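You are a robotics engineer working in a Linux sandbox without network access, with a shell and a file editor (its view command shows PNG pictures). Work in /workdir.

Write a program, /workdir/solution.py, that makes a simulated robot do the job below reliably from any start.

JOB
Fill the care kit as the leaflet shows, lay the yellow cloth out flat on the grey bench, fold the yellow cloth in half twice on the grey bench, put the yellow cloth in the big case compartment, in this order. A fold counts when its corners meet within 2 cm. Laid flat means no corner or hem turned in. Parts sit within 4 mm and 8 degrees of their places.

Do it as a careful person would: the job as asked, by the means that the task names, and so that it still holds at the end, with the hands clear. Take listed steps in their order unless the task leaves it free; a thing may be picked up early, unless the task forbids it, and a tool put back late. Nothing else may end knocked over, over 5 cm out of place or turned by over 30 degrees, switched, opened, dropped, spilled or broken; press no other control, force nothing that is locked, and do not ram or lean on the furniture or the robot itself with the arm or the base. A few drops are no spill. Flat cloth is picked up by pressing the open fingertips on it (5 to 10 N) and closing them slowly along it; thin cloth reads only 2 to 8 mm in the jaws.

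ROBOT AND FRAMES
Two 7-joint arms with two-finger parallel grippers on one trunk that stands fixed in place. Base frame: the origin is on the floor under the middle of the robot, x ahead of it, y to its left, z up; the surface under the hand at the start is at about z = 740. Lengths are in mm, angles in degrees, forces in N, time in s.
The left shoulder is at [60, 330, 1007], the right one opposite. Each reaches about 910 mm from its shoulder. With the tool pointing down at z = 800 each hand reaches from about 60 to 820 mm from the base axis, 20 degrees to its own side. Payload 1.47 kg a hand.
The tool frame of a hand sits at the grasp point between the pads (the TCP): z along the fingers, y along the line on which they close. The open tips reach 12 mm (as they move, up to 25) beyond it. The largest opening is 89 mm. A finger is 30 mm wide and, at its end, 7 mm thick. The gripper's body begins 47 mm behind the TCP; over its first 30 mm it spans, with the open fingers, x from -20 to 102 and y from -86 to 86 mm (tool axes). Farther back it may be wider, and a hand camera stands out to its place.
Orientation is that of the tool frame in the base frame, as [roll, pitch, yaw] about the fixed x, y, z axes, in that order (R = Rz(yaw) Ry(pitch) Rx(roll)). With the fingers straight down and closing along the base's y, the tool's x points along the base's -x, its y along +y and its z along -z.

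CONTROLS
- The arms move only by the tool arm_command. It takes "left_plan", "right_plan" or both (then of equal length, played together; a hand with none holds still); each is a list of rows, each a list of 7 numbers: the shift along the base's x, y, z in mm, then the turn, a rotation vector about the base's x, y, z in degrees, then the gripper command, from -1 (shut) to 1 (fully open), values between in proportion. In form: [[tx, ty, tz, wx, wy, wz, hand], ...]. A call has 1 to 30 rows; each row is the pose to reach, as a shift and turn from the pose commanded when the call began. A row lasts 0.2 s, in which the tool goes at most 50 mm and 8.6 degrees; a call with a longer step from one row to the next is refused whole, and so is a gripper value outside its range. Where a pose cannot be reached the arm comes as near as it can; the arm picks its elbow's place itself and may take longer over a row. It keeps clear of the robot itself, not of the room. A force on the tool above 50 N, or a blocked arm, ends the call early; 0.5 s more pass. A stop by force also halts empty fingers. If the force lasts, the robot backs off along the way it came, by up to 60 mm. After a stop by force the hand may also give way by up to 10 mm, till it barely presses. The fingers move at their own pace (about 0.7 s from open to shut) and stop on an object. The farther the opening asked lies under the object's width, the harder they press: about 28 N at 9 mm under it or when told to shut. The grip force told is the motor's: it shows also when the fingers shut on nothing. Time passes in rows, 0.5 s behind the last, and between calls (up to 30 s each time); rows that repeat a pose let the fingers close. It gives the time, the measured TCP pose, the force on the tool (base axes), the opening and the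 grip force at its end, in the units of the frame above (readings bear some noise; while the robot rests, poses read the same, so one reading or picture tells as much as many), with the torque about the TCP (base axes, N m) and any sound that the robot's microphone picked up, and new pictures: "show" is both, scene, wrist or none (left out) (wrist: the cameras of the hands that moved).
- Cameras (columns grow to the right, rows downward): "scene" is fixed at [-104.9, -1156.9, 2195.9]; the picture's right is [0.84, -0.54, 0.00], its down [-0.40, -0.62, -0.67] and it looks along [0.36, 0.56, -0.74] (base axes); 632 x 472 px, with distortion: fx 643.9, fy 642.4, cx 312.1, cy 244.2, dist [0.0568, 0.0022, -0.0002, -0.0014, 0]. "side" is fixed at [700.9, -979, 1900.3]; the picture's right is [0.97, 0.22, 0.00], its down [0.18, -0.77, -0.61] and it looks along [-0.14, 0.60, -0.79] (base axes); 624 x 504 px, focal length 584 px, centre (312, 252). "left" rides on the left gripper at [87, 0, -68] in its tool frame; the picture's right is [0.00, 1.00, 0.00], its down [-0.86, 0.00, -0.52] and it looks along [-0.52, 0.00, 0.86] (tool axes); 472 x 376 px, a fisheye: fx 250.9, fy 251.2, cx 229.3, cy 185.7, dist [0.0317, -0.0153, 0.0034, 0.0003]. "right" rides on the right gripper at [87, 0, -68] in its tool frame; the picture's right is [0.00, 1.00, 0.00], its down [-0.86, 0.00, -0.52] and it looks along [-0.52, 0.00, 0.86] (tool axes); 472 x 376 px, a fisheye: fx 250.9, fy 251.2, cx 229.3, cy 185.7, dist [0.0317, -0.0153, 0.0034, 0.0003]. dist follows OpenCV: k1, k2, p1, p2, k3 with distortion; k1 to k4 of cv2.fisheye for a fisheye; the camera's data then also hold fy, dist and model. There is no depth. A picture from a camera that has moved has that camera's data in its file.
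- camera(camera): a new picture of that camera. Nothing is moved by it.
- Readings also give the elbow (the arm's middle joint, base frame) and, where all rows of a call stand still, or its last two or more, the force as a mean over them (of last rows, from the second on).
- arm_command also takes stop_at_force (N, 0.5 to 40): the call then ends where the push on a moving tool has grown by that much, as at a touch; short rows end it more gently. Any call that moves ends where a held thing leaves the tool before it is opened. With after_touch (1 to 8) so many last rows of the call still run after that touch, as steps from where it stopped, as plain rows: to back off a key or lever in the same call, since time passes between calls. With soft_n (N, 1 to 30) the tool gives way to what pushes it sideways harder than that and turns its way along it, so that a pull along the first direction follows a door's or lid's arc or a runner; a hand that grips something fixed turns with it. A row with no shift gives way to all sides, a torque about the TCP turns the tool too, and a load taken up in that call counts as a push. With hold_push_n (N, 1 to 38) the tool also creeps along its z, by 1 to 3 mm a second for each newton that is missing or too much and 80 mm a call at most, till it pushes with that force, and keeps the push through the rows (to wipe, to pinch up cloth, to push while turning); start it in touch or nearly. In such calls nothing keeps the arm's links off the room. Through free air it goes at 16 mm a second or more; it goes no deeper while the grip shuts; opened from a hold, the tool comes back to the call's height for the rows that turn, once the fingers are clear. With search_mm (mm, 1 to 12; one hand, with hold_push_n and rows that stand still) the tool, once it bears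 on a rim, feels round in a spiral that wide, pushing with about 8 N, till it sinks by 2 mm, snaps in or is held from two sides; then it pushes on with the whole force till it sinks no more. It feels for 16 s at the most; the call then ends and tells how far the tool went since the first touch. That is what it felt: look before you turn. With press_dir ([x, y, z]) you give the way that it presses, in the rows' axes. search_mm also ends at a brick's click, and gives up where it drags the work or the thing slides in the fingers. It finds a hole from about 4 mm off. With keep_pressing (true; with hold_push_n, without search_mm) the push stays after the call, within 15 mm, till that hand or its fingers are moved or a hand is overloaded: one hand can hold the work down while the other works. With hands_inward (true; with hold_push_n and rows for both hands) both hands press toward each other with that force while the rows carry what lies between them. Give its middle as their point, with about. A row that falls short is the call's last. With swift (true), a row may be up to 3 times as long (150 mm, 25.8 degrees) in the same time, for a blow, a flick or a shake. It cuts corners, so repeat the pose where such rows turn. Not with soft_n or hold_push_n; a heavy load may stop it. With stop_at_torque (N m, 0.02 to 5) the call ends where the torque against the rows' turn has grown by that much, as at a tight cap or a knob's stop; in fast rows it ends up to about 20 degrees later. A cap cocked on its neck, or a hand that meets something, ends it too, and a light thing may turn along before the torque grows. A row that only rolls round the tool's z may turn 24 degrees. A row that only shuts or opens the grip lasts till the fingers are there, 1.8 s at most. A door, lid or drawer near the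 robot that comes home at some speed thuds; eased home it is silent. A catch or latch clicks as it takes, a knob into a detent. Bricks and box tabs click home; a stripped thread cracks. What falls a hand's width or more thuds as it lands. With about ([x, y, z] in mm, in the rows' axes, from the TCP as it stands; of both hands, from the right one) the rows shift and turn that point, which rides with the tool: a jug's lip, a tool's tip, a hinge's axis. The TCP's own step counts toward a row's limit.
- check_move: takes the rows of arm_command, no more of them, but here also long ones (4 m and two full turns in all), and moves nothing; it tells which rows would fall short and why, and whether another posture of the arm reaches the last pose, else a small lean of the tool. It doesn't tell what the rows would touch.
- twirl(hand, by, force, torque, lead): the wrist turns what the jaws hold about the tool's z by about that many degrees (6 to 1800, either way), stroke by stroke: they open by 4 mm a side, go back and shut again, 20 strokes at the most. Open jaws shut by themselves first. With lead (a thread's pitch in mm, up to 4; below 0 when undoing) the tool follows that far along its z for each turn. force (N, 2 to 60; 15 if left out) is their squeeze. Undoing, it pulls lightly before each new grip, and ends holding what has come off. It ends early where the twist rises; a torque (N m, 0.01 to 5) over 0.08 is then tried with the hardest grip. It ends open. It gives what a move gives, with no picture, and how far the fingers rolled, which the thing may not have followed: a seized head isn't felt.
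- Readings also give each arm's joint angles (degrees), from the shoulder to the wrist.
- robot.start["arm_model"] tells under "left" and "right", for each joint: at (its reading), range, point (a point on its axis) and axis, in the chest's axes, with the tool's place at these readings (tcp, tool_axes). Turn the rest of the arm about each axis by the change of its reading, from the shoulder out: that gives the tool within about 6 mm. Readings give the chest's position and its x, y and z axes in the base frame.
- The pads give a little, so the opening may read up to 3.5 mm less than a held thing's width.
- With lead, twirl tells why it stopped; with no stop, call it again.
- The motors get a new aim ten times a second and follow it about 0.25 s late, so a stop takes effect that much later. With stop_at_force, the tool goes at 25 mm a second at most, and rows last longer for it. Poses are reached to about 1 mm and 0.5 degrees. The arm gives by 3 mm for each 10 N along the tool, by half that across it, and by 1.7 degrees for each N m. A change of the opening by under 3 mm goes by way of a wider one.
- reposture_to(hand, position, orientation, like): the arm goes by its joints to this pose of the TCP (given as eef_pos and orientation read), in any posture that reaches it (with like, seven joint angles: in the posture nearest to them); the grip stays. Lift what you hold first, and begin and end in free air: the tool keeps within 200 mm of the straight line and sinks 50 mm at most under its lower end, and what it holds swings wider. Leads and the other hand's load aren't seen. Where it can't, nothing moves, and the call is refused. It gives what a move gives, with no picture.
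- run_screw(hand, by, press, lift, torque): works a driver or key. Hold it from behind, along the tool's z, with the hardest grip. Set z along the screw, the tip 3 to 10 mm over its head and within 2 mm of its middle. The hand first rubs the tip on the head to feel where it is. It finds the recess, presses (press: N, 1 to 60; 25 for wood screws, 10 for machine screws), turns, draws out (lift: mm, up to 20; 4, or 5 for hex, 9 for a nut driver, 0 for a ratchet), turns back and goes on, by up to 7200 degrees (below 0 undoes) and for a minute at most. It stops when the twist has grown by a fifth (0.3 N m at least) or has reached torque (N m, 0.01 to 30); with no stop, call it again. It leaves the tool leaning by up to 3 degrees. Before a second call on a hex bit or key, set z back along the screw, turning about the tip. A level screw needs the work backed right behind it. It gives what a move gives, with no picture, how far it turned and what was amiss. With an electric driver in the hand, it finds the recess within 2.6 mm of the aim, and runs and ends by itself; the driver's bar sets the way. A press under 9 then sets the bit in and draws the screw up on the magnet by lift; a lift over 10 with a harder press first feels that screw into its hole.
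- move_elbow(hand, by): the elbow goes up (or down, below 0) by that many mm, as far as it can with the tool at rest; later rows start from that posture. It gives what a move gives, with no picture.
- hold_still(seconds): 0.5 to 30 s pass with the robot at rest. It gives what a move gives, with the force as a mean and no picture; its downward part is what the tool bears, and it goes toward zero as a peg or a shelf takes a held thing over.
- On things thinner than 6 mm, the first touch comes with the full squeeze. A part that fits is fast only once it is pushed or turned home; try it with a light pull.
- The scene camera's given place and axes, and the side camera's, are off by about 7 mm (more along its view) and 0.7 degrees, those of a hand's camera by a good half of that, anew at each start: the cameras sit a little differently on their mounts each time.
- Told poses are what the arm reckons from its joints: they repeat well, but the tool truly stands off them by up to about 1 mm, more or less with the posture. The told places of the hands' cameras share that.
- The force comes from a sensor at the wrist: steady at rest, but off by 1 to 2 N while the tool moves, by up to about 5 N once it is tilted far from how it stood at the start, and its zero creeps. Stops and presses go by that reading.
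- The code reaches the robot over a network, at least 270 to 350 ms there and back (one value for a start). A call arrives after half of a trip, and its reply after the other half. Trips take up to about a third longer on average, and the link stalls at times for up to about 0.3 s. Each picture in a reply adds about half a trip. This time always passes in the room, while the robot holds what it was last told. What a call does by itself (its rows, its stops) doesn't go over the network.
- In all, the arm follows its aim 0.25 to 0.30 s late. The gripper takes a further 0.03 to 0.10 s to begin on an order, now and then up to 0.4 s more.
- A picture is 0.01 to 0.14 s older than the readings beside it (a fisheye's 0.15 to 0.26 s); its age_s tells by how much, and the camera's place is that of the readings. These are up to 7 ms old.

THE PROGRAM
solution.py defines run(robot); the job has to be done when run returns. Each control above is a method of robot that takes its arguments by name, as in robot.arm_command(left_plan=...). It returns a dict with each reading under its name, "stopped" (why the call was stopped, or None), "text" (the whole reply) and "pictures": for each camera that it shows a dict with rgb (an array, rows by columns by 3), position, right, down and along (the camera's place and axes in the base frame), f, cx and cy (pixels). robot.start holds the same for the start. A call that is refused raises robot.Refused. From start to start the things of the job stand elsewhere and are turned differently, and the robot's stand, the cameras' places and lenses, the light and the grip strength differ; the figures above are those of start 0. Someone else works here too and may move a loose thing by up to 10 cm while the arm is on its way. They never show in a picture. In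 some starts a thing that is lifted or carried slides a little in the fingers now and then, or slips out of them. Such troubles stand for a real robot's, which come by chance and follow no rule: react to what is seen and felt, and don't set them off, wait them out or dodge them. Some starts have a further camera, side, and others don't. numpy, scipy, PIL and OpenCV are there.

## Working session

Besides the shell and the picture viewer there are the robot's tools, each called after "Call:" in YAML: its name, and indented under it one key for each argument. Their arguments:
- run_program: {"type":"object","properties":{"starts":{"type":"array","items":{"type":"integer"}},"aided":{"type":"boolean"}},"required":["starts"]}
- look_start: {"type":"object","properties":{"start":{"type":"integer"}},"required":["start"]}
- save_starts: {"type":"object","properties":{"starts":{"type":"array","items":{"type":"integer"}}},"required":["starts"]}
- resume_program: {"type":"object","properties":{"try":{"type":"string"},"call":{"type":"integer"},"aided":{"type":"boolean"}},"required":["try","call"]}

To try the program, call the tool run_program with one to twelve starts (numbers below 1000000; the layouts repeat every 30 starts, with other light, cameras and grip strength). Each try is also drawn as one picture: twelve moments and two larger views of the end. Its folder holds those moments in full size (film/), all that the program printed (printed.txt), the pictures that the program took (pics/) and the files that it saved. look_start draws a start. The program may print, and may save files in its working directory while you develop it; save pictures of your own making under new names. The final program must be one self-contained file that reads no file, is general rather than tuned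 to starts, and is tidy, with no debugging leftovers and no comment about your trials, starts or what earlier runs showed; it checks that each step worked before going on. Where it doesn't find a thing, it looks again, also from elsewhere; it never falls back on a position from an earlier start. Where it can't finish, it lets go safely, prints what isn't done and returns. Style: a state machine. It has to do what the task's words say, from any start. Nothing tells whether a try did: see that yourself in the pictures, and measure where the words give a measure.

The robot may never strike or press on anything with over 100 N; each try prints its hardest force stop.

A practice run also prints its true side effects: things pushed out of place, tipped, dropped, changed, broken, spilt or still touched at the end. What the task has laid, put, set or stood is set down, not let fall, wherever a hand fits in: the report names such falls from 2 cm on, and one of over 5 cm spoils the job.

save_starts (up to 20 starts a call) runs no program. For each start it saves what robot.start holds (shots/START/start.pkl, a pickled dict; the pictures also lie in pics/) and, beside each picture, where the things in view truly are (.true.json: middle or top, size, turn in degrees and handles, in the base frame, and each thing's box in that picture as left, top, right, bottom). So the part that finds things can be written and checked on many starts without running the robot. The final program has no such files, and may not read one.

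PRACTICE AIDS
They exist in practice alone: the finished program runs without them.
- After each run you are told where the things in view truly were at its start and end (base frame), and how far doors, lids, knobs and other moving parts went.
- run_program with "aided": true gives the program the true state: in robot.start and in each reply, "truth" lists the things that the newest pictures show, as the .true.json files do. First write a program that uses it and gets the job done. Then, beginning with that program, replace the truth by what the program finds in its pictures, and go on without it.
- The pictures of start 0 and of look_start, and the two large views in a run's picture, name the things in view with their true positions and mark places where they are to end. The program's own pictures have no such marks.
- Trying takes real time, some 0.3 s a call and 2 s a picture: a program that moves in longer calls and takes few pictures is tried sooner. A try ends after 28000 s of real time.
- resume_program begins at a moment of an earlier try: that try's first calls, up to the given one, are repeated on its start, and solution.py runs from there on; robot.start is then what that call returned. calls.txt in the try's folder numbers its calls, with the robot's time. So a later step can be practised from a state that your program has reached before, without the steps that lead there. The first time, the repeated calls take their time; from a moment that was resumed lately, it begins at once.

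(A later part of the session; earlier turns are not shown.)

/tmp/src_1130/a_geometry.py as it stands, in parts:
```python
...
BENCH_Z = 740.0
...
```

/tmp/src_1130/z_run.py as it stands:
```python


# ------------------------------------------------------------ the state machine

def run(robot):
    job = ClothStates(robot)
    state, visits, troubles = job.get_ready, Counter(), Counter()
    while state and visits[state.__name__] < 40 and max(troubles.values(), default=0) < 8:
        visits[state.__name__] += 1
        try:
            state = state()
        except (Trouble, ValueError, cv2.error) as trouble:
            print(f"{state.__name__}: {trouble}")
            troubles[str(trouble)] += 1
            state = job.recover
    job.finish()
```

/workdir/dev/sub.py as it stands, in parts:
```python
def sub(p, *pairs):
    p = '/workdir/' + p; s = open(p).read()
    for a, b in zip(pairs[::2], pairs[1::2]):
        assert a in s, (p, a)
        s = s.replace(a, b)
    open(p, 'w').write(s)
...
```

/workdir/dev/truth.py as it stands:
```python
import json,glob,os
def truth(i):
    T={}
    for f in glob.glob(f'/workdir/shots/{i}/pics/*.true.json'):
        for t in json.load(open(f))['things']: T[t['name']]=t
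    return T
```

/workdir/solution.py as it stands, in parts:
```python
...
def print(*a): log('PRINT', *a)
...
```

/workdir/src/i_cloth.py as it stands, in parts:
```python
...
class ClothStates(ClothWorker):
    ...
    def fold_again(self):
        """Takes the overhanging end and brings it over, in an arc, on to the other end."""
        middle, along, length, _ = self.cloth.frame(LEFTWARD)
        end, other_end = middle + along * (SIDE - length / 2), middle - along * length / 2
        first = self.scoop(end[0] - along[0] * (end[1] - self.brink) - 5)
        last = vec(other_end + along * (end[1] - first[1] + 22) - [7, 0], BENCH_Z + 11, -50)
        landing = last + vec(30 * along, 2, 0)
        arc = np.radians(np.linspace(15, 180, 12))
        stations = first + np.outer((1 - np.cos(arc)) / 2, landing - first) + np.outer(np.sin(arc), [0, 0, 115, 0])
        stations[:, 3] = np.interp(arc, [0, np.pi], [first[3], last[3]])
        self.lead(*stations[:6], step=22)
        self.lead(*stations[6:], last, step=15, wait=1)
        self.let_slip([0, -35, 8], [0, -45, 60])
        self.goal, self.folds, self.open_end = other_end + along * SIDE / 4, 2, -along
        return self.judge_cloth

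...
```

```bash
cd /workdir; cat src/f_cloth.py
```

```text
# --------------------------------------------------------------------- cloth

SIDE = 312.0
TURNED_IN = 10.5


def cross(a, b):
    return a[..., 0] * b[..., 1] - a[..., 1] * b[..., 0]


def left_of(direction):
    return vec(-direction[1], direction[0])


def fit_line(points):
    """A point on the line that fits these points best, and its direction, from the first toward the last."""
    x, y, *middle = cv2.fitLine(np.float32(points), cv2.DIST_HUBER, 0.8, 0.01, 0.01).ravel()
    return vec(middle), vec(x, y) * np.sign(vec(x, y) @ (points[-1] - points[0]) + 1e-9)


def meeting(one, other):
    """Where two lines meet."""
    return one[0] + one[1] * cross(other[0] - one[0], other[1]) / (cross(one[1], other[1]) + 1e-9)


@dataclass(eq=False)
class Tip:
    """A pointed place of the cloth's outline: the directions in which the outline runs back and on from it, how far
    it runs straight those ways, how far along the outline it lies, and its score for being like a bare corner."""
    place: np.ndarray
    sides: np.ndarray
    runs: np.ndarray
    along: int
    score: float

    @property
    def merit(self):
        return 1 / (1 + np.exp(-self.score))

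    @property
    def outward(self):
        return -unit(self.sides.sum(0))

    def pinch_place(self, hem):
        """Where fingers take this tip, and the direction of the pleat that they raise there. One ply buckles
        readily only along its weave, so the pleat runs along a side; a narrow tip has more plies and is straddled."""
        along, other = self.sides[hem], self.sides[1 - hem]
        if along @ other > 0.4:
            return self.place[:2] - 24 * self.outward, -self.outward
        return self.place[:2] + (31 * other + 16 * along) / abs(cross(along, other)), along


class Outline:
    """The cloth's outline in one view, cast on a level: points 1 mm apart that run anticlockwise."""

    def __init__(self, view, z, region):
        self.view, self.eye, self.z, self.area = view, view.pose().place, z, 0.0
        yellow = cv2.resize(view.share_of("yellow", 25) * view.clear, None, fx=3, fy=3, interpolation=cv2.INTER_CUBIC)
        yellow = cv2.morphologyEx(np.uint8(yellow > 0.5), cv2.MORPH_OPEN, np.ones((4, 4), np.uint8))
        for contour in cv2.findContours(yellow, cv2.RETR_EXTERNAL, cv2.CHAIN_APPROX_NONE)[0]:
            points = view.on_level((contour[:, 0] - 1) / 3, z)[:, :2]
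            area = cv2.contourArea(np.float32(points), True)
            if abs(area) > max(self.area, 4000) and region(points.mean(0)):
                self.area, self.points = abs(area), points[::int(np.sign(area))]
        if self.area:
            points = ndimage.gaussian_filter1d(self.points, 2, axis=0, mode="wrap")
            along = vec(0, np.cumsum(norm(np.diff(points, axis=0))))
            self.points = np.c_[tuple(np.interp(np.arange(along[-1]), along, column) for column in points.T)]
            margin = cv2.erode(view.clear, np.ones((7, 7)), borderValue=0)
            self.seen = sample(margin, view.project(np.insert(self.points, 2, z, axis=1))) > 0.99

    def shading(self, place, sides):
        """How unevenly the cloth is lit in the angle between two sides, as it is where it is creased."""
        pixels = self.view.project(np.insert(place + np.mgrid[5:26:2, 5:26:2].reshape(2, -1).T @ sides, 2, self.z, axis=1))
        light = sample(self.view.hsv, pixels)[:, 2]
        return np.clip(light.std() / light.mean(), 0.01, 0.3)

    def tips(self):
        """The outline's pointed places, scored by their angle, their sharpness and their smoothness."""
        back, ahead = (np.roll(self.points, -15 * way, 0) - np.roll(self.points, -3 * way, 0) for way in (-1, 1))
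        angles = np.degrees(np.arctan2(cross(ahead, back), np.sum(ahead * back, -1))) % 360
        angles += 4 * norm(np.roll(self.points, 3, 0) - np.roll(self.points, -3, 0))
        found = []
        for k in np.flatnonzero((angles == ndimage.minimum_filter1d(angles, 25, mode="wrap")) & (angles < 175)):
            steps = [(k + way * np.arange(4, 70)) % len(self.points) for way in (-1, 1)]
            lines = [fit_line(self.points[side[:17]]) for side in steps]
            place, sides = meeting(*lines), np.array([direction for _, direction in lines])
            angle = angle_between(*sides)
            blunt = norm(self.points - place).min() * np.tan(np.radians(angle / 2))
            if blunt < 14 and angle > 25 and self.seen[np.hstack(steps)[np.r_[:10, 66:76]]].all():
                runs = [np.argmax(vec(abs(cross(self.points[side] - point, direction)) > 1.2 + np.arange(66) / 20, 1))
                        for side, (point, direction) in zip(steps, lines)]
                score = np.interp(angle, [60, 80, 90, 170], [0.7, 0, 0, -7]) - 0.55 * blunt - np.log(2.5 * self.shading(place, sides))
                found.append(Tip(place, sides, vec(runs), k, score))
        return found


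class Cloth:
    """The cloth as two views show it."""

    def __init__(self, one, other):
        self.z, self.cover = one.z, min(one.area, other.area) / SIDE ** 2
        self.points = np.vstack([outline.points[outline.seen] for outline in (one, other)])
        self.middle = np.vstack([one.points, other.points]).mean(0)
        self.girth, self.whole = len(one.points), min(one.seen.mean(), other.seen.mean()) > 0.93
        self.fit_sides()
        self.tips = sorted(self.matched_tips(one, other), key=lambda tip: -tip.merit)
        self.heights = np.array([max((tip.place[2] - self.z for tip in self.tips if norm(tip.place[:2] - corner) < 25), default=0)
                                 for corner in self.corners])

    def matched_tips(self, one, other):
        """The tips that both views show. Their parallax gives their height; a raised one is seldom a corner."""
        others, base = other.tips(), other.eye[:2] - one.eye[:2]
        for tip in one.tips():
            for twin in others:
                shift = tip.place - twin.place
                parallax = shift @ unit(base)
                if abs(cross(unit(base), shift)) < 7 and -7 < parallax < 45 and tip.outward @ twin.outward > 0.8:
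                    share = max(parallax, 0) / (norm(base) + parallax)
                    place = vec(tip.place, self.z) + share * (one.eye - vec(tip.place, self.z))
                    score = (tip.score + twin.score) / 2 - 0.24 * np.clip(parallax, -1, 8)
                    yield Tip(place, unit(tip.sides + twin.sides), tip.runs + twin.runs, tip.along, score)
                    break

    def fit_sides(self):
        """Fits four straight sides to the outline. They give corners (anticlockwise) and lengths; clips tell how far
        the outline stays short of each corner, and ragged how far it strays from the sides elsewhere."""
        self.corners = np.float64(cv2.boxPoints(cv2.minAreaRect(np.float32(self.points))))
        for reach in (25, 10, 5):
            sides, lines = np.roll(self.corners, -1, 0) - self.corners, []
            for corner, side in zip(self.corners, sides):
                along = (self.points - corner) @ side / (side @ side)
                close = (abs(cross(unit(side), self.points - corner)) < reach) & (abs(along - 0.5) < 0.46)
                lines.append(fit_line(self.points[close]) if close.sum() > 40 else (corner, unit(side)))
            self.corners = np.array([meeting(lines[k - 1], lines[k]) for k in range(4)])
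        self.lengths = norm(np.roll(self.corners, -1, 0) - self.corners)
        apart = norm(self.points[:, None] - self.corners)
        self.clips = apart.min(0)
        elsewhere = self.points[(apart > 1.5 * self.clips + 8).all(1)]
        self.ragged = np.min([abs(cross(direction, elsewhere - point)) for point, direction in lines], 0).max(initial=0)

    def frame(self, direction):
        """The middle of the four corners, the axis between two sides that runs nearest to a direction,
        and the cloth's length along that axis and across it."""
        halves = (self.corners + np.roll(self.corners, -1, 0)) / 2
        axes = halves - np.roll(halves, 2, 0)
        k = np.argmax(unit(axes) @ direction)
        return self.corners.mean(0), unit(axes[k]), norm(axes[k]), norm(axes[k - 1])

    def long_way(self, direction):
        """The direction of the longest side, the way round that is nearer to the given one."""
        side = unit(np.roll(self.corners, -1, 0) - self.corners)[np.argmax(self.lengths)]
        return side * np.sign(side @ direction)

    def strays_from(self, outline):
        """How far another outline runs from this one."""
        if not outline.area or not outline.seen.any():
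            return np.inf
        return np.median(norm(outline.points[outline.seen][::5, None] - self.points).min(1))

    def is_taut(self, slack=11):
        """Whether the four sides have their full length and stand square."""
        askew = np.ptp(norm(self.corners[:2] - self.corners[2:]))
        return self.lengths.min() > SIDE - slack and askew < 9 + slack and self.cover > 0.88 and self.clips.max() < 60

    def lies_flat(self):
        return self.is_taut() and self.ragged < 6.5 and self.clips.max() < TURNED_IN

    def is_curled(self):
        return self.clips.max() > 8 or self.heights.max() > 6

    def worst_corner(self):
        """The corner that is most turned in, or else up: where it belongs, the way out of it, and how far short it is."""
        k = np.argmax(self.clips if self.clips.max() > TURNED_IN else np.maximum(self.clips - 2, self.heights))
        return self.corners[k], unit(self.corners[k] - self.corners.mean(0)), self.clips[k]

    def measures(self, length, width, unseen=0.0):
        """Whether the outline is that of a neat fold of this size, of which so much may hang out of sight."""
        over = np.sort(self.lengths) - [width, width, length, length]
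        return -16 - unseen < over.min() and over.max() < 12 and max(self.ragged, self.clips.max() - 4) < 13 + unseen / 5

    def is_spread(self):
        """Whether the outline is that of the whole square, short only by what wrinkles take up."""
        diagonals = norm(self.corners[:2] - self.corners[2:])
        return self.cover > 0.74 and 245 < self.lengths.min() and self.lengths.max() < SIDE + 20 and np.ptp(diagonals) < 70

    def outermost(self):
        """The points of the outline that lie farthest out toward the four corners."""
        return self.points[np.argmax(self.points @ (self.corners - self.corners.mean(0)).T, 0)]

    def hems(self):
        """Pairs of tips that may be the ends of one hem, for the left and the right hand: what each is worth,
        and whether the cloth lies on the robot's side of the hem."""
        short = 0.4 if self.cover > 0.7 else 1.0
        for left, right in permutations(self.tips[:6], 2):
            span, way = (left.place - right.place)[:2], wrap(left.along - right.along, self.girth)
            if 80 < norm(span) < SIDE + 25 and unit(span)[1] > -0.1:
                likely = np.interp(abs(way), [70, 110, 272, 292, 335, 365], [0.1, short, short, 1, 0.6, 0.1])
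                likely *= np.interp(norm(span), [316, 326], [1, 0.1])
                yield left.merit * right.merit * likely * (0.7 + 0.3 * unit(span)[1]), left, right, way > 0


def bench_end(view, start, outward):
    """How far the bench goes on from a place along a direction; None if the view shows no edge there."""
    points = start + np.arange(400.0)[:, None, None] * outward + np.c_[-90:91:6] * left_of(outward)
    pixels = view.project(np.insert(points, 2, BENCH_Z, axis=2))
    bare = sample(cv2.erode(view.clear * (view.share_of("yellow") < 0.1), np.ones((13, 13))), pixels) > 0.99
    change = norm(ndimage.gaussian_filter1d(sample(view.rgb, pixels), 2, axis=0, order=1))
    steps = np.ma.median(np.ma.array(change, mask=~bare), axis=1).filled(0) * (bare.sum(1) > 6)
    peaks = np.flatnonzero((steps == ndimage.maximum_filter1d(steps, 11)) & (steps > 11))
    return next((k - 3.0 for k in peaks if 5 < k < 395), None)
```

```bash
cd /workdir; sed -n 278,324p src/i_cloth.py; cat dev/sub.py; cat src/g_worker.py
```

```text
        if self.was_flat or (cloth.is_taut() and self.relays > 5):
            return self.fold_once
        self.sights.append(cloth)
        gains = len(self.sights) < 3 or cloth.cover > self.sights[-3].cover + 0.02 or (len(self.sights) < 5 and cloth.cover > 0.93)
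        if cloth.is_spread() and gains and sum(sight.is_taut() for sight in self.sights) < 2:
            return self.smooth_cloth
        self.relays += cloth.is_taut()
        return self.choose_corners

    def choose_corners(self):
        """Picks the two tips that are most like the ends of one hem, and a way to get both in hand."""
        doubt = {tip: self.random.uniform(0.9, 1) * 0.7 ** sum(norm(place - tip.place[:2]) < 60 for place in self.tried)
                 for tip in self.cloth.tips}
        hems = sorted(((worth * doubt[a] * doubt[b], a, b, behind) for worth, a, b, behind in self.cloth.hems()), key=lambda hem: -hem[0])
        plans = [(0.004, None, self.gather_cloth)]
        for worth, left, right, behind in hems[:4]:
            plans.append((worth, self.plan_pair({"left": (left, int(not behind)), "right": (right, int(behind))}), self.lay_out))
            fetch = (self.plan_fetch(right, self.zone - [max(left.place[0] - 680, 0), 130]) or self.plan_fetch(left, self.zone + [40, 130]))
            plans.append((worth * (0.6 if self.cloth.cover < 0.65 else 0.2), fetch, self.fetch_corner))
        _, self.plan, state = max(plans[:1] + [plan for plan in plans if plan[1]], key=lambda plan: plan[0])
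        return state

    def plan_pair(self, ends):
        """Where both hands can pinch the ends of a hem, the way on which they then come abreast, their yaws there,
        and the direction along x in which they lead the cloth."""
        for pair in product(*(self.ways_onto(hand, *tip.pinch_place(hem), PINCH) for hand, (tip, hem) in ends.items())):
            spots = dict(zip(HANDS, pair))
            yaws = {hand: yaw_and_lean(spots[hand].axes)[0] - bearing(tip.sides[hem]) - 90 * SIDE_OF[hand] for hand, (tip, hem) in ends.items()}
            way = wheeled({hand: behind_tips(spots[hand]).raised(70) for hand in HANDS}, vec(430, self.zone[1], BENCH_Z + 110), yaws)
            if self.fit_together(spots, PINCH) and self.can_go(way):
                return spots, way, yaws, 1 if ends["right"][1] else -1
        return None

    def plan_fetch(self, tip, aim):
        """Where the left hand can pinch a tip, and the shift that brings that to an aim."""
        shift = vec(max(aim[0], self.front + 50), aim[1]) - tip.place[:2]
        shift = unit(shift) * min(norm(shift), 330)
        for way in (way for hem in np.argsort(tip.runs) for way in self.ways_onto("left", *tip.pinch_place(hem), PINCH)):
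            if norm(shift) > 60 and all(self.reaches("left", way.moved(vec(f * shift, 35, 0, 0, 0))) for f in (0.5, 1)):
                return way, shift, tip.outward
        return None

    def gather_cloth(self):
        """With no corners to take, has some outer part of the cloth drawn out."""
        for direction in map(toward, self.random.uniform(0, 360, 20)):
            place = self.cloth.points[np.argmax(self.cloth.points @ direction)]
            self.plan = self.plan_fetch(Tip(place, -np.array([direction] * 2), np.zeros(1), 0, 0), self.zone + 150 * direction)
def sub(p, *pairs):
    p = '/workdir/' + p; s = open(p).read()
    for a, b in zip(pairs[::2], pairs[1::2]):
        assert a in s, (p, a)
        s = s.replace(a, b)
    open(p, 'w').write(s)
def between(p, a, b, new):
    p = '/workdir/' + p; s = open(p).read(); i = s.index(a); j = s.index(b, i) if b else len(s)
    open(p, 'w').write(s[:i] + new + s[j:])


# -------------------------------------------------------------------- worker

def eye(target, yaw, height, slant):
    """The tool pose from which a hand's camera sees a target from that height, slanting along the yaw."""
    axes = down(yaw, toward(yaw) * (slant - 31))
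    camera = vec(target) + vec(-toward(yaw) * height * np.tan(np.radians(slant - 8)), height)
    return Pose(camera - axes @ [87, 0, -68], axes)


def behind_tips(tips, opening=0.0):
    """The tool's pose that brings the fingertips to a pose."""
    return tips @ Pose([0, 0, -tip_reach(opening)])


PARKED = {"left": Pose([400, 330, 1050], down(270)), "right": Pose([400, -400, 1050], down(90))}


class Worker:
    """What the robot knows of the bench, and the ways of looking and moving that all states share."""

    def __init__(self, robot):
        self.arms = Arms(robot)
        self.cameras = {hand: Camera() for hand in HANDS}
        self.case = self.board = self.leaflet = None
        self.furniture = Ground()
        self.loose = {}
        self.seated = []
        self.move = self.in_hand = self.carry_on = self.seat_in_case = None
        self.missed = False
        self.random = np.random.default_rng(0)

    def standing(self):
        """The parts that are not in a hand, with their poses."""
        return {**self.loose, **{part: self.case @ part.seat() for part in self.seated}}

    def room(self, hand="right", without=None):
        ground = self.furniture
        for part, pose in self.standing().items():
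            if part is not without:
                ground = ground.with_points(pose(part.shell))
        return Room(ground, self.arms.model[hand])

    def view(self, hand):
        picture = self.arms.call("camera", camera=hand)["pictures"][hand]
        return View(picture, self.cameras[hand], self.arms.pose(hand), self.arms.opening(hand))

    def look(self, hand, poses):
        """Views from those of the poses that the arm reaches."""
        views, room = [], self.room(hand)
        for pose in poses:
            if room.reaches(pose):
                self.travel(hand, pose, room)
                views.append(self.view(hand))
        return views

    def travel(self, hand, goal, room=None):
        """Goes to a pose, rising on the way as far as the hand and its load need to clear everything."""
        arms, ground = self.arms, (room or self.room(hand)).wide
        points = np.vstack(hand_points(arms.opening(hand), arms.asked[hand]))
        if self.in_hand and self.in_hand[0] == hand:
            points = np.vstack([points, self.in_hand[1](self.move.part.rims)])
        first = arms.present_pose(hand)
        change = arms.wound_pose(hand, *goal, first) - first
        count = int(max(norm(change[:3]) / 30, (abs(change[3]) + norm(change[4:])) / 7.5)) + 2
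        poses = [Pose(pose[:3], down(pose[3], pose[4:])) for pose in np.linspace(first, first + change, count)]
        lack = np.array([14 - ground.clearance(pose(points)).min() for pose in poses])
        lifts = np.max(lack - 25 * np.maximum(abs(np.arange(count) - np.c_[:count]) - 1, 0), 1, initial=0)
        arms.go(**{hand: [pose.raised(lift) for pose, lift in zip(poses, lifts)][int(lifts[0] == 0):] + [goal]}, wait=2)

    def feel_along(self, hand, goal, force=4.0, step=2.5):
        """Goes slowly to a pose, or till the hand meets something; returns how far it then is from it."""
        self.arms.move(**{hand: [goal]}, step=step, stop_at_force=force)
        return norm(self.arms.place(hand) - goal.place)

    def press(self, hands, force, opening, shifts=None, spin=0.0, pace=6.0):
        """Presses the fingertips down, and meanwhile brings them to an opening, shifts and spins them."""
        arms, plans = self.arms, {}
        shifts = shifts or {hand: np.zeros(2) for hand in hands}
        count = int(np.clip(max(max(norm(shifts[hand]) / pace, abs(opening - arms.asked[hand]) / 8) for hand in hands) + abs(spin) / 7, 2, 25))
        for hand in hands:
            first, plans[hand + "_plan"] = arms.asked[hand], []
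            for f in np.clip(np.arange(-3, count + 2) / count, 0, 1):
                arms.asked[hand] = first + f * (opening - first)
                plans[hand + "_plan"].append([*map(float, vec(f * shifts[hand], 0, 0, 0, f * spin)), arms.grip_value(hand)])
        arms.call("arm_command", hold_push_n=force, **plans)

    def back_off(self, hand, by):
        self.arms.go(**{hand: [self.arms.pose(hand) @ Pose([0, 0, -by])]}, step=20)

    def rise(self, hand, by):
        self.arms.go(**{hand: [self.arms.pose(hand).raised(by)]}, step=20)
```

```bash
cd /workdir; cat src/h_kit.py
```

```text
# ------------------------------------------------------- states: the care kit

class KitStates(Worker):
    """Each state does one step, checks it and returns the next state."""
    FREE_SPOTS = [(80, -330), (-20, -280), (180, -350), (40, 270), (-40, 270), (140, 320)]
    HANDOVER = vec(430, 0, 930)

    def get_ready(self):
        self.arms.go(left=[(PARKED["left"].place, None)])
        for hand in HANDS:
            self.arms.reposture(hand, *PARKED[hand])
        return self.find_case

    def find_case(self):
        """Finds the case, then measures it from several sides, which also tells how the camera sits."""
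        shape = Case(self.seated)
        for y in (-360, -120, -560, 100):
            views = self.look("right", [eye((470, y, 760), 90, 400, 20)])
            case, score = shape.seek(views, rectangle(150, 800, y - 350, y + 350, 765, 10), self.case)
            if score > 0.45:
                break
        else:
            raise Trouble("the case is not in sight")
        yaw = bearing(case.axes[:, 0])
        views += self.look("right", [eye(case([0, -100, 0]), yaw + side, 230 if self.in_hand else 190, 25) for side in (90, 180, 270)])
        on_rim = near(case, [50, 50, 0.05], [0.03, 0.03, 20])
        case, _ = fit_to_edges(shape, case, views, on_rim, (14, 8), remount=True)
        for view in views:
            self.hide_parts(view, case)
        shape.open_pockets = [part for part in PARTS if part not in self.seated]
        case, share = fit_to_edges(shape, case, views, on_rim, (4, 2, 2), remount=True)
        if share < 0.45:
            raise Trouble("the case could not be measured")
        self.case = case
        self.board = self.board or self.case @ Pose([72, 0, -30])
        if self.leaflet:
            self.furniture = furnished(self.board, self.case, self.leaflet)
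        return self.seat_part if self.in_hand else self.find_parts

    def hide_parts(self, view, case):
        for part in self.seated:
            view.hide((case @ part.seat())(part.rims[part.rims[:, 2] > 6 - part.half_height]))
        if self.in_hand:
            view.hide((view.hand_pose @ self.in_hand[1])(self.move.part.rims))

    def refit_case(self, views):
        """Follows the case if it has shifted a little; False if the views do not show it near its place."""
        shape, views = Case(), [copy(view) for view in views]
        shape.open_pockets = [part for part in PARTS if part not in self.seated]
        for view in views:
            self.hide_parts(view, self.case)
        for reaches in ((6, 3, 2), (12, 6, 3, 2)) if views else ():
            case, share = fit_to_edges(shape, self.case, views, near(self.case, [4, 4, 0.05], [0.03, 0.03, 0.7]), reaches)
            if share > 0.4:
                self.case = case
                return True
        return False

    def find_parts(self):
        """Looks over the board for the parts that are not seated, and farther afield for any that is missing."""
        self.arms.asked["right"] = FULLY_OPEN
        wanted, found, views = [part for part in PARTS if part not in self.seated], {}, []
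        for spots in ([(128, 110), (128, -110)], [(-70, 200), (-70, -220)], [(200, 280), (200, -300)]):
            targets = [self.board(vec(spot, 8)) for spot in spots]
            sights = [eye(target, 290, 290, 30) for target in targets] + [eye(target, 70, 290, 30) for target in targets[::-1]]
            views += self.look("right", sights if self.arms.present_pose("right")[3] > 180 else sights[::-1])
            self.leaflet = self.leaflet or Leaflet().seek(views, self.board @ Pose([258, 0, -12]))[0]
            self.furniture = furnished(self.board, self.case, self.leaflet)
            points = self.board(np.mgrid[-220:380:7, -420:380:7, -4:80:12].reshape(3, -1).T)
            points = points[self.furniture.clearance(points) > 4]
            for part in wanted:
                if part not in found:
                    pose, trust = part.seek(views, points, self.furniture)
                    if trust > 0.48:
                        found[part] = part.settled(pose, self.furniture)
                    elif self.sits_right(part, views):
                        self.seated.append(part)
            self.loose, wanted = found, [part for part in wanted if part not in self.seated]
            if len(found) == len(wanted):
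                break
        return self.choose_move

    def choose_move(self):
        """Plans for the next part of the leaflet: into its pocket if that can be done in one go,
        else to a better place or stance; if no grip fits, a neighbour is moved away."""
        due = next((part for part in PARTS if part not in self.seated), None)
        if due is None:
            return self.check_kit
        if due not in self.loose:
            raise Trouble(f"the {due.name} is not in sight")
        room, pose = self.room(without=due), self.loose[due]
        move = plan_move(due, grips_on(due), pose, turned_ways(due, self.case @ due.seat()), room, 30)
        if move:
            self.move, self.seat_in_case, self.carry_on = move, self.case.inverse() @ move.goal, self.seat_part
            return self.take_part
        distances = {part: norm(other.place - pose.place) for part, other in self.loose.items()}
        for part in sorted(distances, key=distances.get):
            move, self.carry_on = self.plan_detour(part, self.loose[part]) if distances[part] < 130 else (None, None)
            if move:
                self.move = move
                return self.take_part
        return self.drag_part

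    def drag_part(self):
        """Draws the part that is due, but that no grip fits, under the shut fingertips to where it has more room."""
        part = next(part for part in PARTS if part not in self.seated)
        room, pose = self.room(without=part), self.loose[part]
        around, points = room.ground.widened(30), pose(part.rims)
        ways = [np.outer(np.arange(15, length, 8), vec(toward(angle), 0)) for angle, length in self.random.uniform([0, 25], [360, 110], (120, 2))]
        shifts = [way[-1] for way in ways if room.ground.clearance(points + way[:, None]).min() > -4]
        touches = [behind_tips(Pose(vec(pose.place[:2], points[:, 2].max()), down(yaw, tilt * unit(self.board.place - pose.place)[:2])))
                   for tilt, yaw in product((0, -15), (180, 135, 225, 90, 270, 60, 300))]
        costs = room.cost(*map(np.array, zip(*touches)), (0,), 30)
        touches = [touches[k] for k in np.argsort(costs) if np.isfinite(costs[k]) and room.reaches(touches[k])]
        if not shifts or not touches:
            raise Trouble(f"no grip fits the {part.name}")
        shifts.sort(key=lambda shift: norm(pose.place + shift - self.board.place) / 60 - around.clearance(points + shift).clip(max=0).mean())
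        shift = next((shift for shift in shifts[:20] if self.plan_detour(part, Pose(pose.place + shift, pose.axes))[0]), shifts[0])
        self.arms.asked["right"] = 0.0
        self.travel("right", touches[0].raised(25))
        if self.feel_along("right", touches[0].raised(-15), force=3) > 2:
            self.press(["right"], 4, 0, {"right": shift[:2]}, pace=4)
        self.rise("right", 90)
        return self.find_parts

    def free_stances(self, part, room, stances, spots=FREE_SPOTS):
        """The part with these axes on the free spots of the bench."""
        places = [vec(self.board(vec(x - 72, y, 0))[:2], BENCH_Z) for x, y in spots]
        places = [place for place in places if room.ground.clearance(place + rectangle(-60, 60, -60, 60, 1, 6)).min() > 0]
        return [Pose(place - UP * (part.rims @ axes[2]).min(), axes) for place in places for axes in stances]

    def plan_detour(self, part, pose):
        """A move that leaves a part upright on a free spot, or at least nearer to that, and the state that ends it."""
        room, upright = self.room(without=part), turn(np.outer(range(0, 360, 15), UP))
        if part.stretch and part.tilt(pose) > 55:
            rolls, roll = ((90, -90), -45) if part.tilt(pose) < 135 else ((180,), -135)
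            goals = [Pose(self.HANDOVER, turn([0, 0, yaw]) @ turn([roll, 0, 0])) for yaw in (0, -30, 30)]
            goals = [way for goal in goals for way in turned_ways(part, goal)]
            return plan_move(part, end_grips_on(part, rolls), pose, goals, room, 55), self.hand_over
        lying = [axes @ turn([0, pitch, 0]) for axes in upright[::3] for pitch in (90, -90)]
        for stances in (upright, lying)[:1 if part.stretch else 2]:
            move = plan_move(part, grips_on(part, -1 if part.tilt(pose) > 130 else 1), pose, self.free_stances(part, room, stances), room, 75)
            if move:
                return move, self.set_aside
        return None, None

    def take_part(self):
        """Checks from close by that the part is still there, grips it and lifts it."""
        arms, move, part = self.arms, self.move, self.move.part
        arms.asked["right"] = move.opening
        self.travel("right", backed_off(move.start @ move.grip, HOVER_Z))
        view = self.view("right")
        pose, share = fit_to_edges(part, move.start, [view], part.resting_doubt(move.start))
        if share < 0.42:
            raise Trouble(f"the {part.name} is no longer where it was seen")
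        grasp = pose @ move.grip
        depth = tip_reach(move.opening) - move.grip.own(part.rims)[:, 2].min()
        arms.go(right=[backed_off(grasp, HOVER_Z - 15), grasp @ Pose([0, 0, -depth - 6])], step=20)
        if self.feel_along("right", grasp, step=4) > 4:
            raise Trouble(f"the fingers met something above the {part.name}")
        self.grip_part("right", pose)
        del self.loose[part]
        arms.go(right=[arms.pose("right").raised(8) @ Pose([0, 0, -25])], step=10)
        return self.carry_on

    def grip_part(self, hand, pose):
        """Shuts the fingers on the part at that pose, which brings it to their middle."""
        part = self.move.part
        held = part.squeezed(self.arms.pose(hand).inverse() @ pose)
        self.arms.set_fingers({hand: 0})
        if not -8 < self.arms.opening(hand) - width_in(part, held.inverse()) < 3:
            raise Trouble(f"the fingers did not close on the {part.name}")
        self.in_hand = hand, held

    def see_load(self, view):
        """Measures how the part sits in the fingers, where it may have slid or swung."""
        (hand, held), part, tool = self.in_hand, self.move.part, view.hand_pose
        fits = []
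        for sag, pitch, handicap in ((0, 0, 0), (4, 0, 0.1), (8, 0, 0.15), (13, 0, 0.2), (18, 0, 0.2), (3, 12, 0.15), (3, -12, 0.15)):
            start = (tool @ held.moved(vec(0, 0, 0, 0, pitch, 0))).raised(-sag)
            pose, share = fit_to_edges(part, start, [view], near(start, [3, 0.3, 2], [0.5, 6, 1], tool.axes))
            fits.append((share - handicap, pose))
        share, pose = max(fits, key=lambda fit: fit[0])
        if share > 0.3:
            self.in_hand = hand, tool.inverse() @ pose

    def holding(self, pose):
        """The tool's pose that gives the part in hand this pose."""
        return pose @ self.in_hand[1].inverse()

    def seat_part(self):
        """Lines the part up over its pocket by sight, and feels it down to the pocket's floor."""
        arms, part = self.arms, self.move.part
        self.travel("right", self.holding(self.case @ self.seat_in_case).raised(36))
        view = self.view("right")
        self.see_load(view)
        if not self.refit_case([view]):
            self.rise("right", 50)
            return self.find_case
        home = self.holding(self.case @ self.seat_in_case)
        arms.go(right=[home.raised(30)], step=10, wait=1)
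        self.feel_along("right", home.raised(-1.5))
        if self.missed and arms.place("right")[2] > home.place[2] + 7:
            arms.call("arm_command", right_plan=[[0] * 6 + [-1]] * 3, hold_push_n=6, search_mm=4, press_dir=[0, 0, -1])
        self.missed = arms.place("right")[2] > home.place[2] + 7
        if self.missed:
            self.rise("right", 15)
            return self.seat_part
        self.release("right")
        self.seated.append(part)
        if not self.sits_right(part, [self.view("right")]):
            return self.check_kit
        return self.choose_move

    def release(self, hand):
        part, held = self.move.part, self.in_hand[1]
        pose = self.arms.pose(hand) @ held
        self.arms.set_fingers({hand: width_in(part, held.inverse()) + 7})
        self.in_hand = None
        self.rise(hand, 70)
        return pose

    def sits_right(self, part, views):
        seat = self.case @ part.seat()
        pose, share = fit_to_edges(part, seat, views, near(seat, 1.5, 2))
        return share > 0.38 and norm(pose.place - seat.place) < 5.5 and part.tilt(pose) < 7

    def put_down(self, hand, goal):
        """Lowers the part in hand till it stands, and lets go of it."""
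        self.travel(hand, self.holding(goal).raised(30))
        if hand == "right":
            self.see_load(self.view(hand))
        self.arms.go(**{hand: [self.holding(goal).raised(24)]}, step=10)
        self.feel_along(hand, self.holding(goal).raised(-8))
        self.loose[self.move.part] = self.move.part.settled(self.release(hand), self.furniture)

    def set_aside(self):
        self.put_down("right", self.move.goal)
        return self.choose_move

    def hand_over(self):
        """Passes the brush to the left hand, which sets it down a quarter turn nearer to upright."""
        arms, part = self.arms, self.move.part
        self.travel("right", self.holding(self.move.goal))
        self.see_load(self.view("right"))
        right = arms.pose("right")
        pose = right @ self.in_hand[1]
        length = pose.axes[:, 0] * np.sign(pose.axes[0, 0])
        fingers = max(np.vstack([pose.axes.T[1:], -pose.axes.T[1:]]), key=lambda side: side @ [0, -1, -1])
        end = pose.place - length * END_GRIP * np.sign((right.place - pose.place) @ length)
        left = Pose(end - 21 * fingers, np.c_[length, np.cross(fingers, length), fingers])
        held, room = left.inverse() @ pose, self.room("left")
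        stances = [down(yaw) @ held.axes for yaw in (225, 270)]
        goals = self.free_stances(part, room, stances, [spot for spot in self.FREE_SPOTS if spot[1] > 0])
        goals = [goal for goal in goals if room.reaches(goal @ held.inverse())]
        arms.asked["left"] = width_in(part, held.inverse()) + 16
        if not goals or gap_between(left, arms.asked["left"], right, arms.opening("right")) < 1:
            raise Trouble("there is no room to pass the brush over")
        self.travel("left", left @ Pose([0, 0, -110]))
        arms.go(left=[left @ Pose([0, 0, -28])], step=20)
        if self.feel_along("left", left, step=4) > 4:
            self.back_off("left", 100)
            raise Trouble("the left hand met something at the brush")
        self.grip_part("left", pose)
        self.move.start = goals[0]
        arms.set_fingers({"right": arms.opening("right") + 14})
        self.back_off("right", 100)
        self.travel("right", PARKED["right"])
        self.put_down("left", goals[0])
        self.travel("left", PARKED["left"])
        return self.choose_move

    def view_case(self, *sides):
        """The right camera's views of the foam, slanting along these bearings in the case's axes."""
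        self.arms.asked["right"] = FULLY_OPEN
        return self.look("right", [eye(self.case([0, -100, 0]), bearing(self.case.axes[:, 0]) + side, 220, 25) for side in sides])

    def check_kit(self):
        """Looks into the case from two sides; a part that does not sit in its pocket is looked for again."""
        views = self.view_case(90, 180)
        if not self.refit_case(views):
            return self.find_case
        count, self.seated = len(self.seated), [part for part in self.seated if self.sits_right(part, views)]
        if len(self.seated) < count:
            return self.find_case
        return self.choose_move if count < len(PARTS) else self.measure_bench

    def recover_kit(self):
        """Puts back what is still held, brings the hands clear and looks anew."""
        arms = self.arms
        if self.in_hand and arms.opening(self.in_hand[0]) > 8:
            self.put_down(self.in_hand[0], self.move.start)
        self.in_hand = None
        for hand in HANDS:
            if arms.place(hand)[2] < HOVER_Z - 10:
                arms.set_fingers({hand: max(self.move.opening, arms.opening(hand))})
                arms.go(**{hand: [backed_off(arms.pose(hand), HOVER_Z)]}, step=20)
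        for hand in HANDS:
            if norm(arms.place(hand) - PARKED[hand].place) > 20:
                arms.move(**{hand: [arms.pose(hand).raised(max(BENCH_Z + 220 - arms.place(hand)[2], 0))]})
                arms.reposture(hand, *PARKED[hand])
        return self.find_case if self.case else self.get_ready
```

```bash
cd /workdir/dev; cat > e_ctx9.py <<'EOF'
from sub import *
sub('src/i_cloth.py',
 "+ 22) - [7, 0], BENCH_Z + 11, -50)", "+ 15) - [8, 0], BENCH_Z + 11, -50)",
 '"""Takes the overhanging end and brings it over, in an arc, on to the other end."""',
 '"""Takes the overhanging end, brings it over in an arc, and draws it the last way on to the other end."""')
sub('src/f_cloth.py',
 "max(self.ragged, self.clips.max() - 4) < 13 + unseen / 5", "max(self.ragged, self.clips.max()) < 12.5 + unseen / 3",
 "self.heights.max() > 6", "self.heights.max() > 4.5")
sub('src/z_run.py',
 "def run(robot):", "PATIENCE = 1300.0\n\n\ndef run(robot):",
 """    while state and visits[state.__name__] < 40 and max(troubles.values(), default=0) < 8:
""",
 """    while state and visits[state.__name__] < 40 and max(troubles.values(), default=0) < 8:
        if job.arms.readings["clock"] > PATIENCE + 200 * job.was_flat:
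            break
""")
EOF
python e_ctx9.py; cd ..; cat src/z_run.py; grep -n "readings" src/b_motion.py | head; export OMP_NUM_THREADS=1; ./mk clothonly; (timeout 250 python dev/mock3.py 2 8 2>&1 | tail -30)
```

```text
# ------------------------------------------------------------ the state machine

PATIENCE = 1300.0


def run(robot):
    job = ClothStates(robot)
    state, visits, troubles = job.get_ready, Counter(), Counter()
    while state and visits[state.__name__] < 40 and max(troubles.values(), default=0) < 8:
        if job.arms.readings["clock"] > PATIENCE + 200 * job.was_flat:
            break
        visits[state.__name__] += 1
        try:
            state = state()
        except (Trouble, ValueError, cv2.error) as trouble:
            print(f"{state.__name__}: {trouble}")
            troubles[str(trouble)] += 1
            state = job.recover
    job.finish()
67:    """Moves the hands through absolute poses and keeps the newest readings."""
71:        self.readings = robot.start
76:        return np.array(self.readings[hand + "_eef_pos"], float)
79:        return Rotation.from_euler("xyz", self.readings[hand + "_orientation"], degrees=True).as_matrix()
85:        return self.readings[hand + "_width"]
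88:        return np.array(self.readings[hand + "_force"], float)
91:        return np.array(self.readings[hand + "_joint angles"], float)
99:            self.readings = reply
2 [ 493. -350.] rows 2660 cpu 3 Not done: seating the wax tin, seating the round sponge, seating the oil bottle, sea fetch_ fetch_ fetch_ fetch_ fetch_ lay_ou smooth smooth zonezone [526.  7
8 [ 443. -200.] rows 2861 cpu 4 Not done: seating the wax tin, seating the round sponge, seating the oil bottle, sea fetch_ fetch_ fetch_ fetch_ fetch_ fetch_ lay_ou smooth smooth zonezone [502. 22
```

```bash
cd /workdir; export OMP_NUM_THREADS=1; ./mk kitonly; (timeout 250 python dev/mock2.py 0 2>&1 | tail -12)
```

```text
0 rows 1415 cpu 2 KIT DONE | PRINT CRASH Traceback (most recent call last):
  File "<string>", line 2203, in run
  File "<string>", line 2154, in run
  File "<string>", line 2170, in g
  File "<string>", line 2192, in <lambda>
TypeError: unsupported format string passed to NoneType.__format__

CPU 2.35665604
 hand_over hand_over
```

```bash
cd /workdir; cat src/*.py > solution.py; python -c "import ast;ast.parse(open('solution.py').read());print('ok')"; python -m pyflakes solution.py 2>&1 | head; head -30 solution.py; cp solution.py dev/sol_batch1.py
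```

```text
ok
python3.13: No module named pyflakes
from collections import Counter
from contextlib import suppress
from copy import copy
from dataclasses import dataclass
from itertools import permutations, product

import cv2
import numpy as np
from scipy import ndimage, optimize
from scipy.spatial.transform import Rotation

# Lengths are in mm, angles in degrees, forces in N; places are in the base frame.
BENCH_Z = 740.0
HANDS = ("left", "right")
UP = np.array([0.0, 0.0, 1.0])
FULLY_OPEN = 88.8
HOVER_Z = BENCH_Z + 140


class Trouble(Exception):
    """A step did not work; the machine recovers and looks anew."""


# ------------------------------------------------------------------ geometry

def vec(*parts):
    return np.hstack(parts).astype(float)


def norm(v):
```

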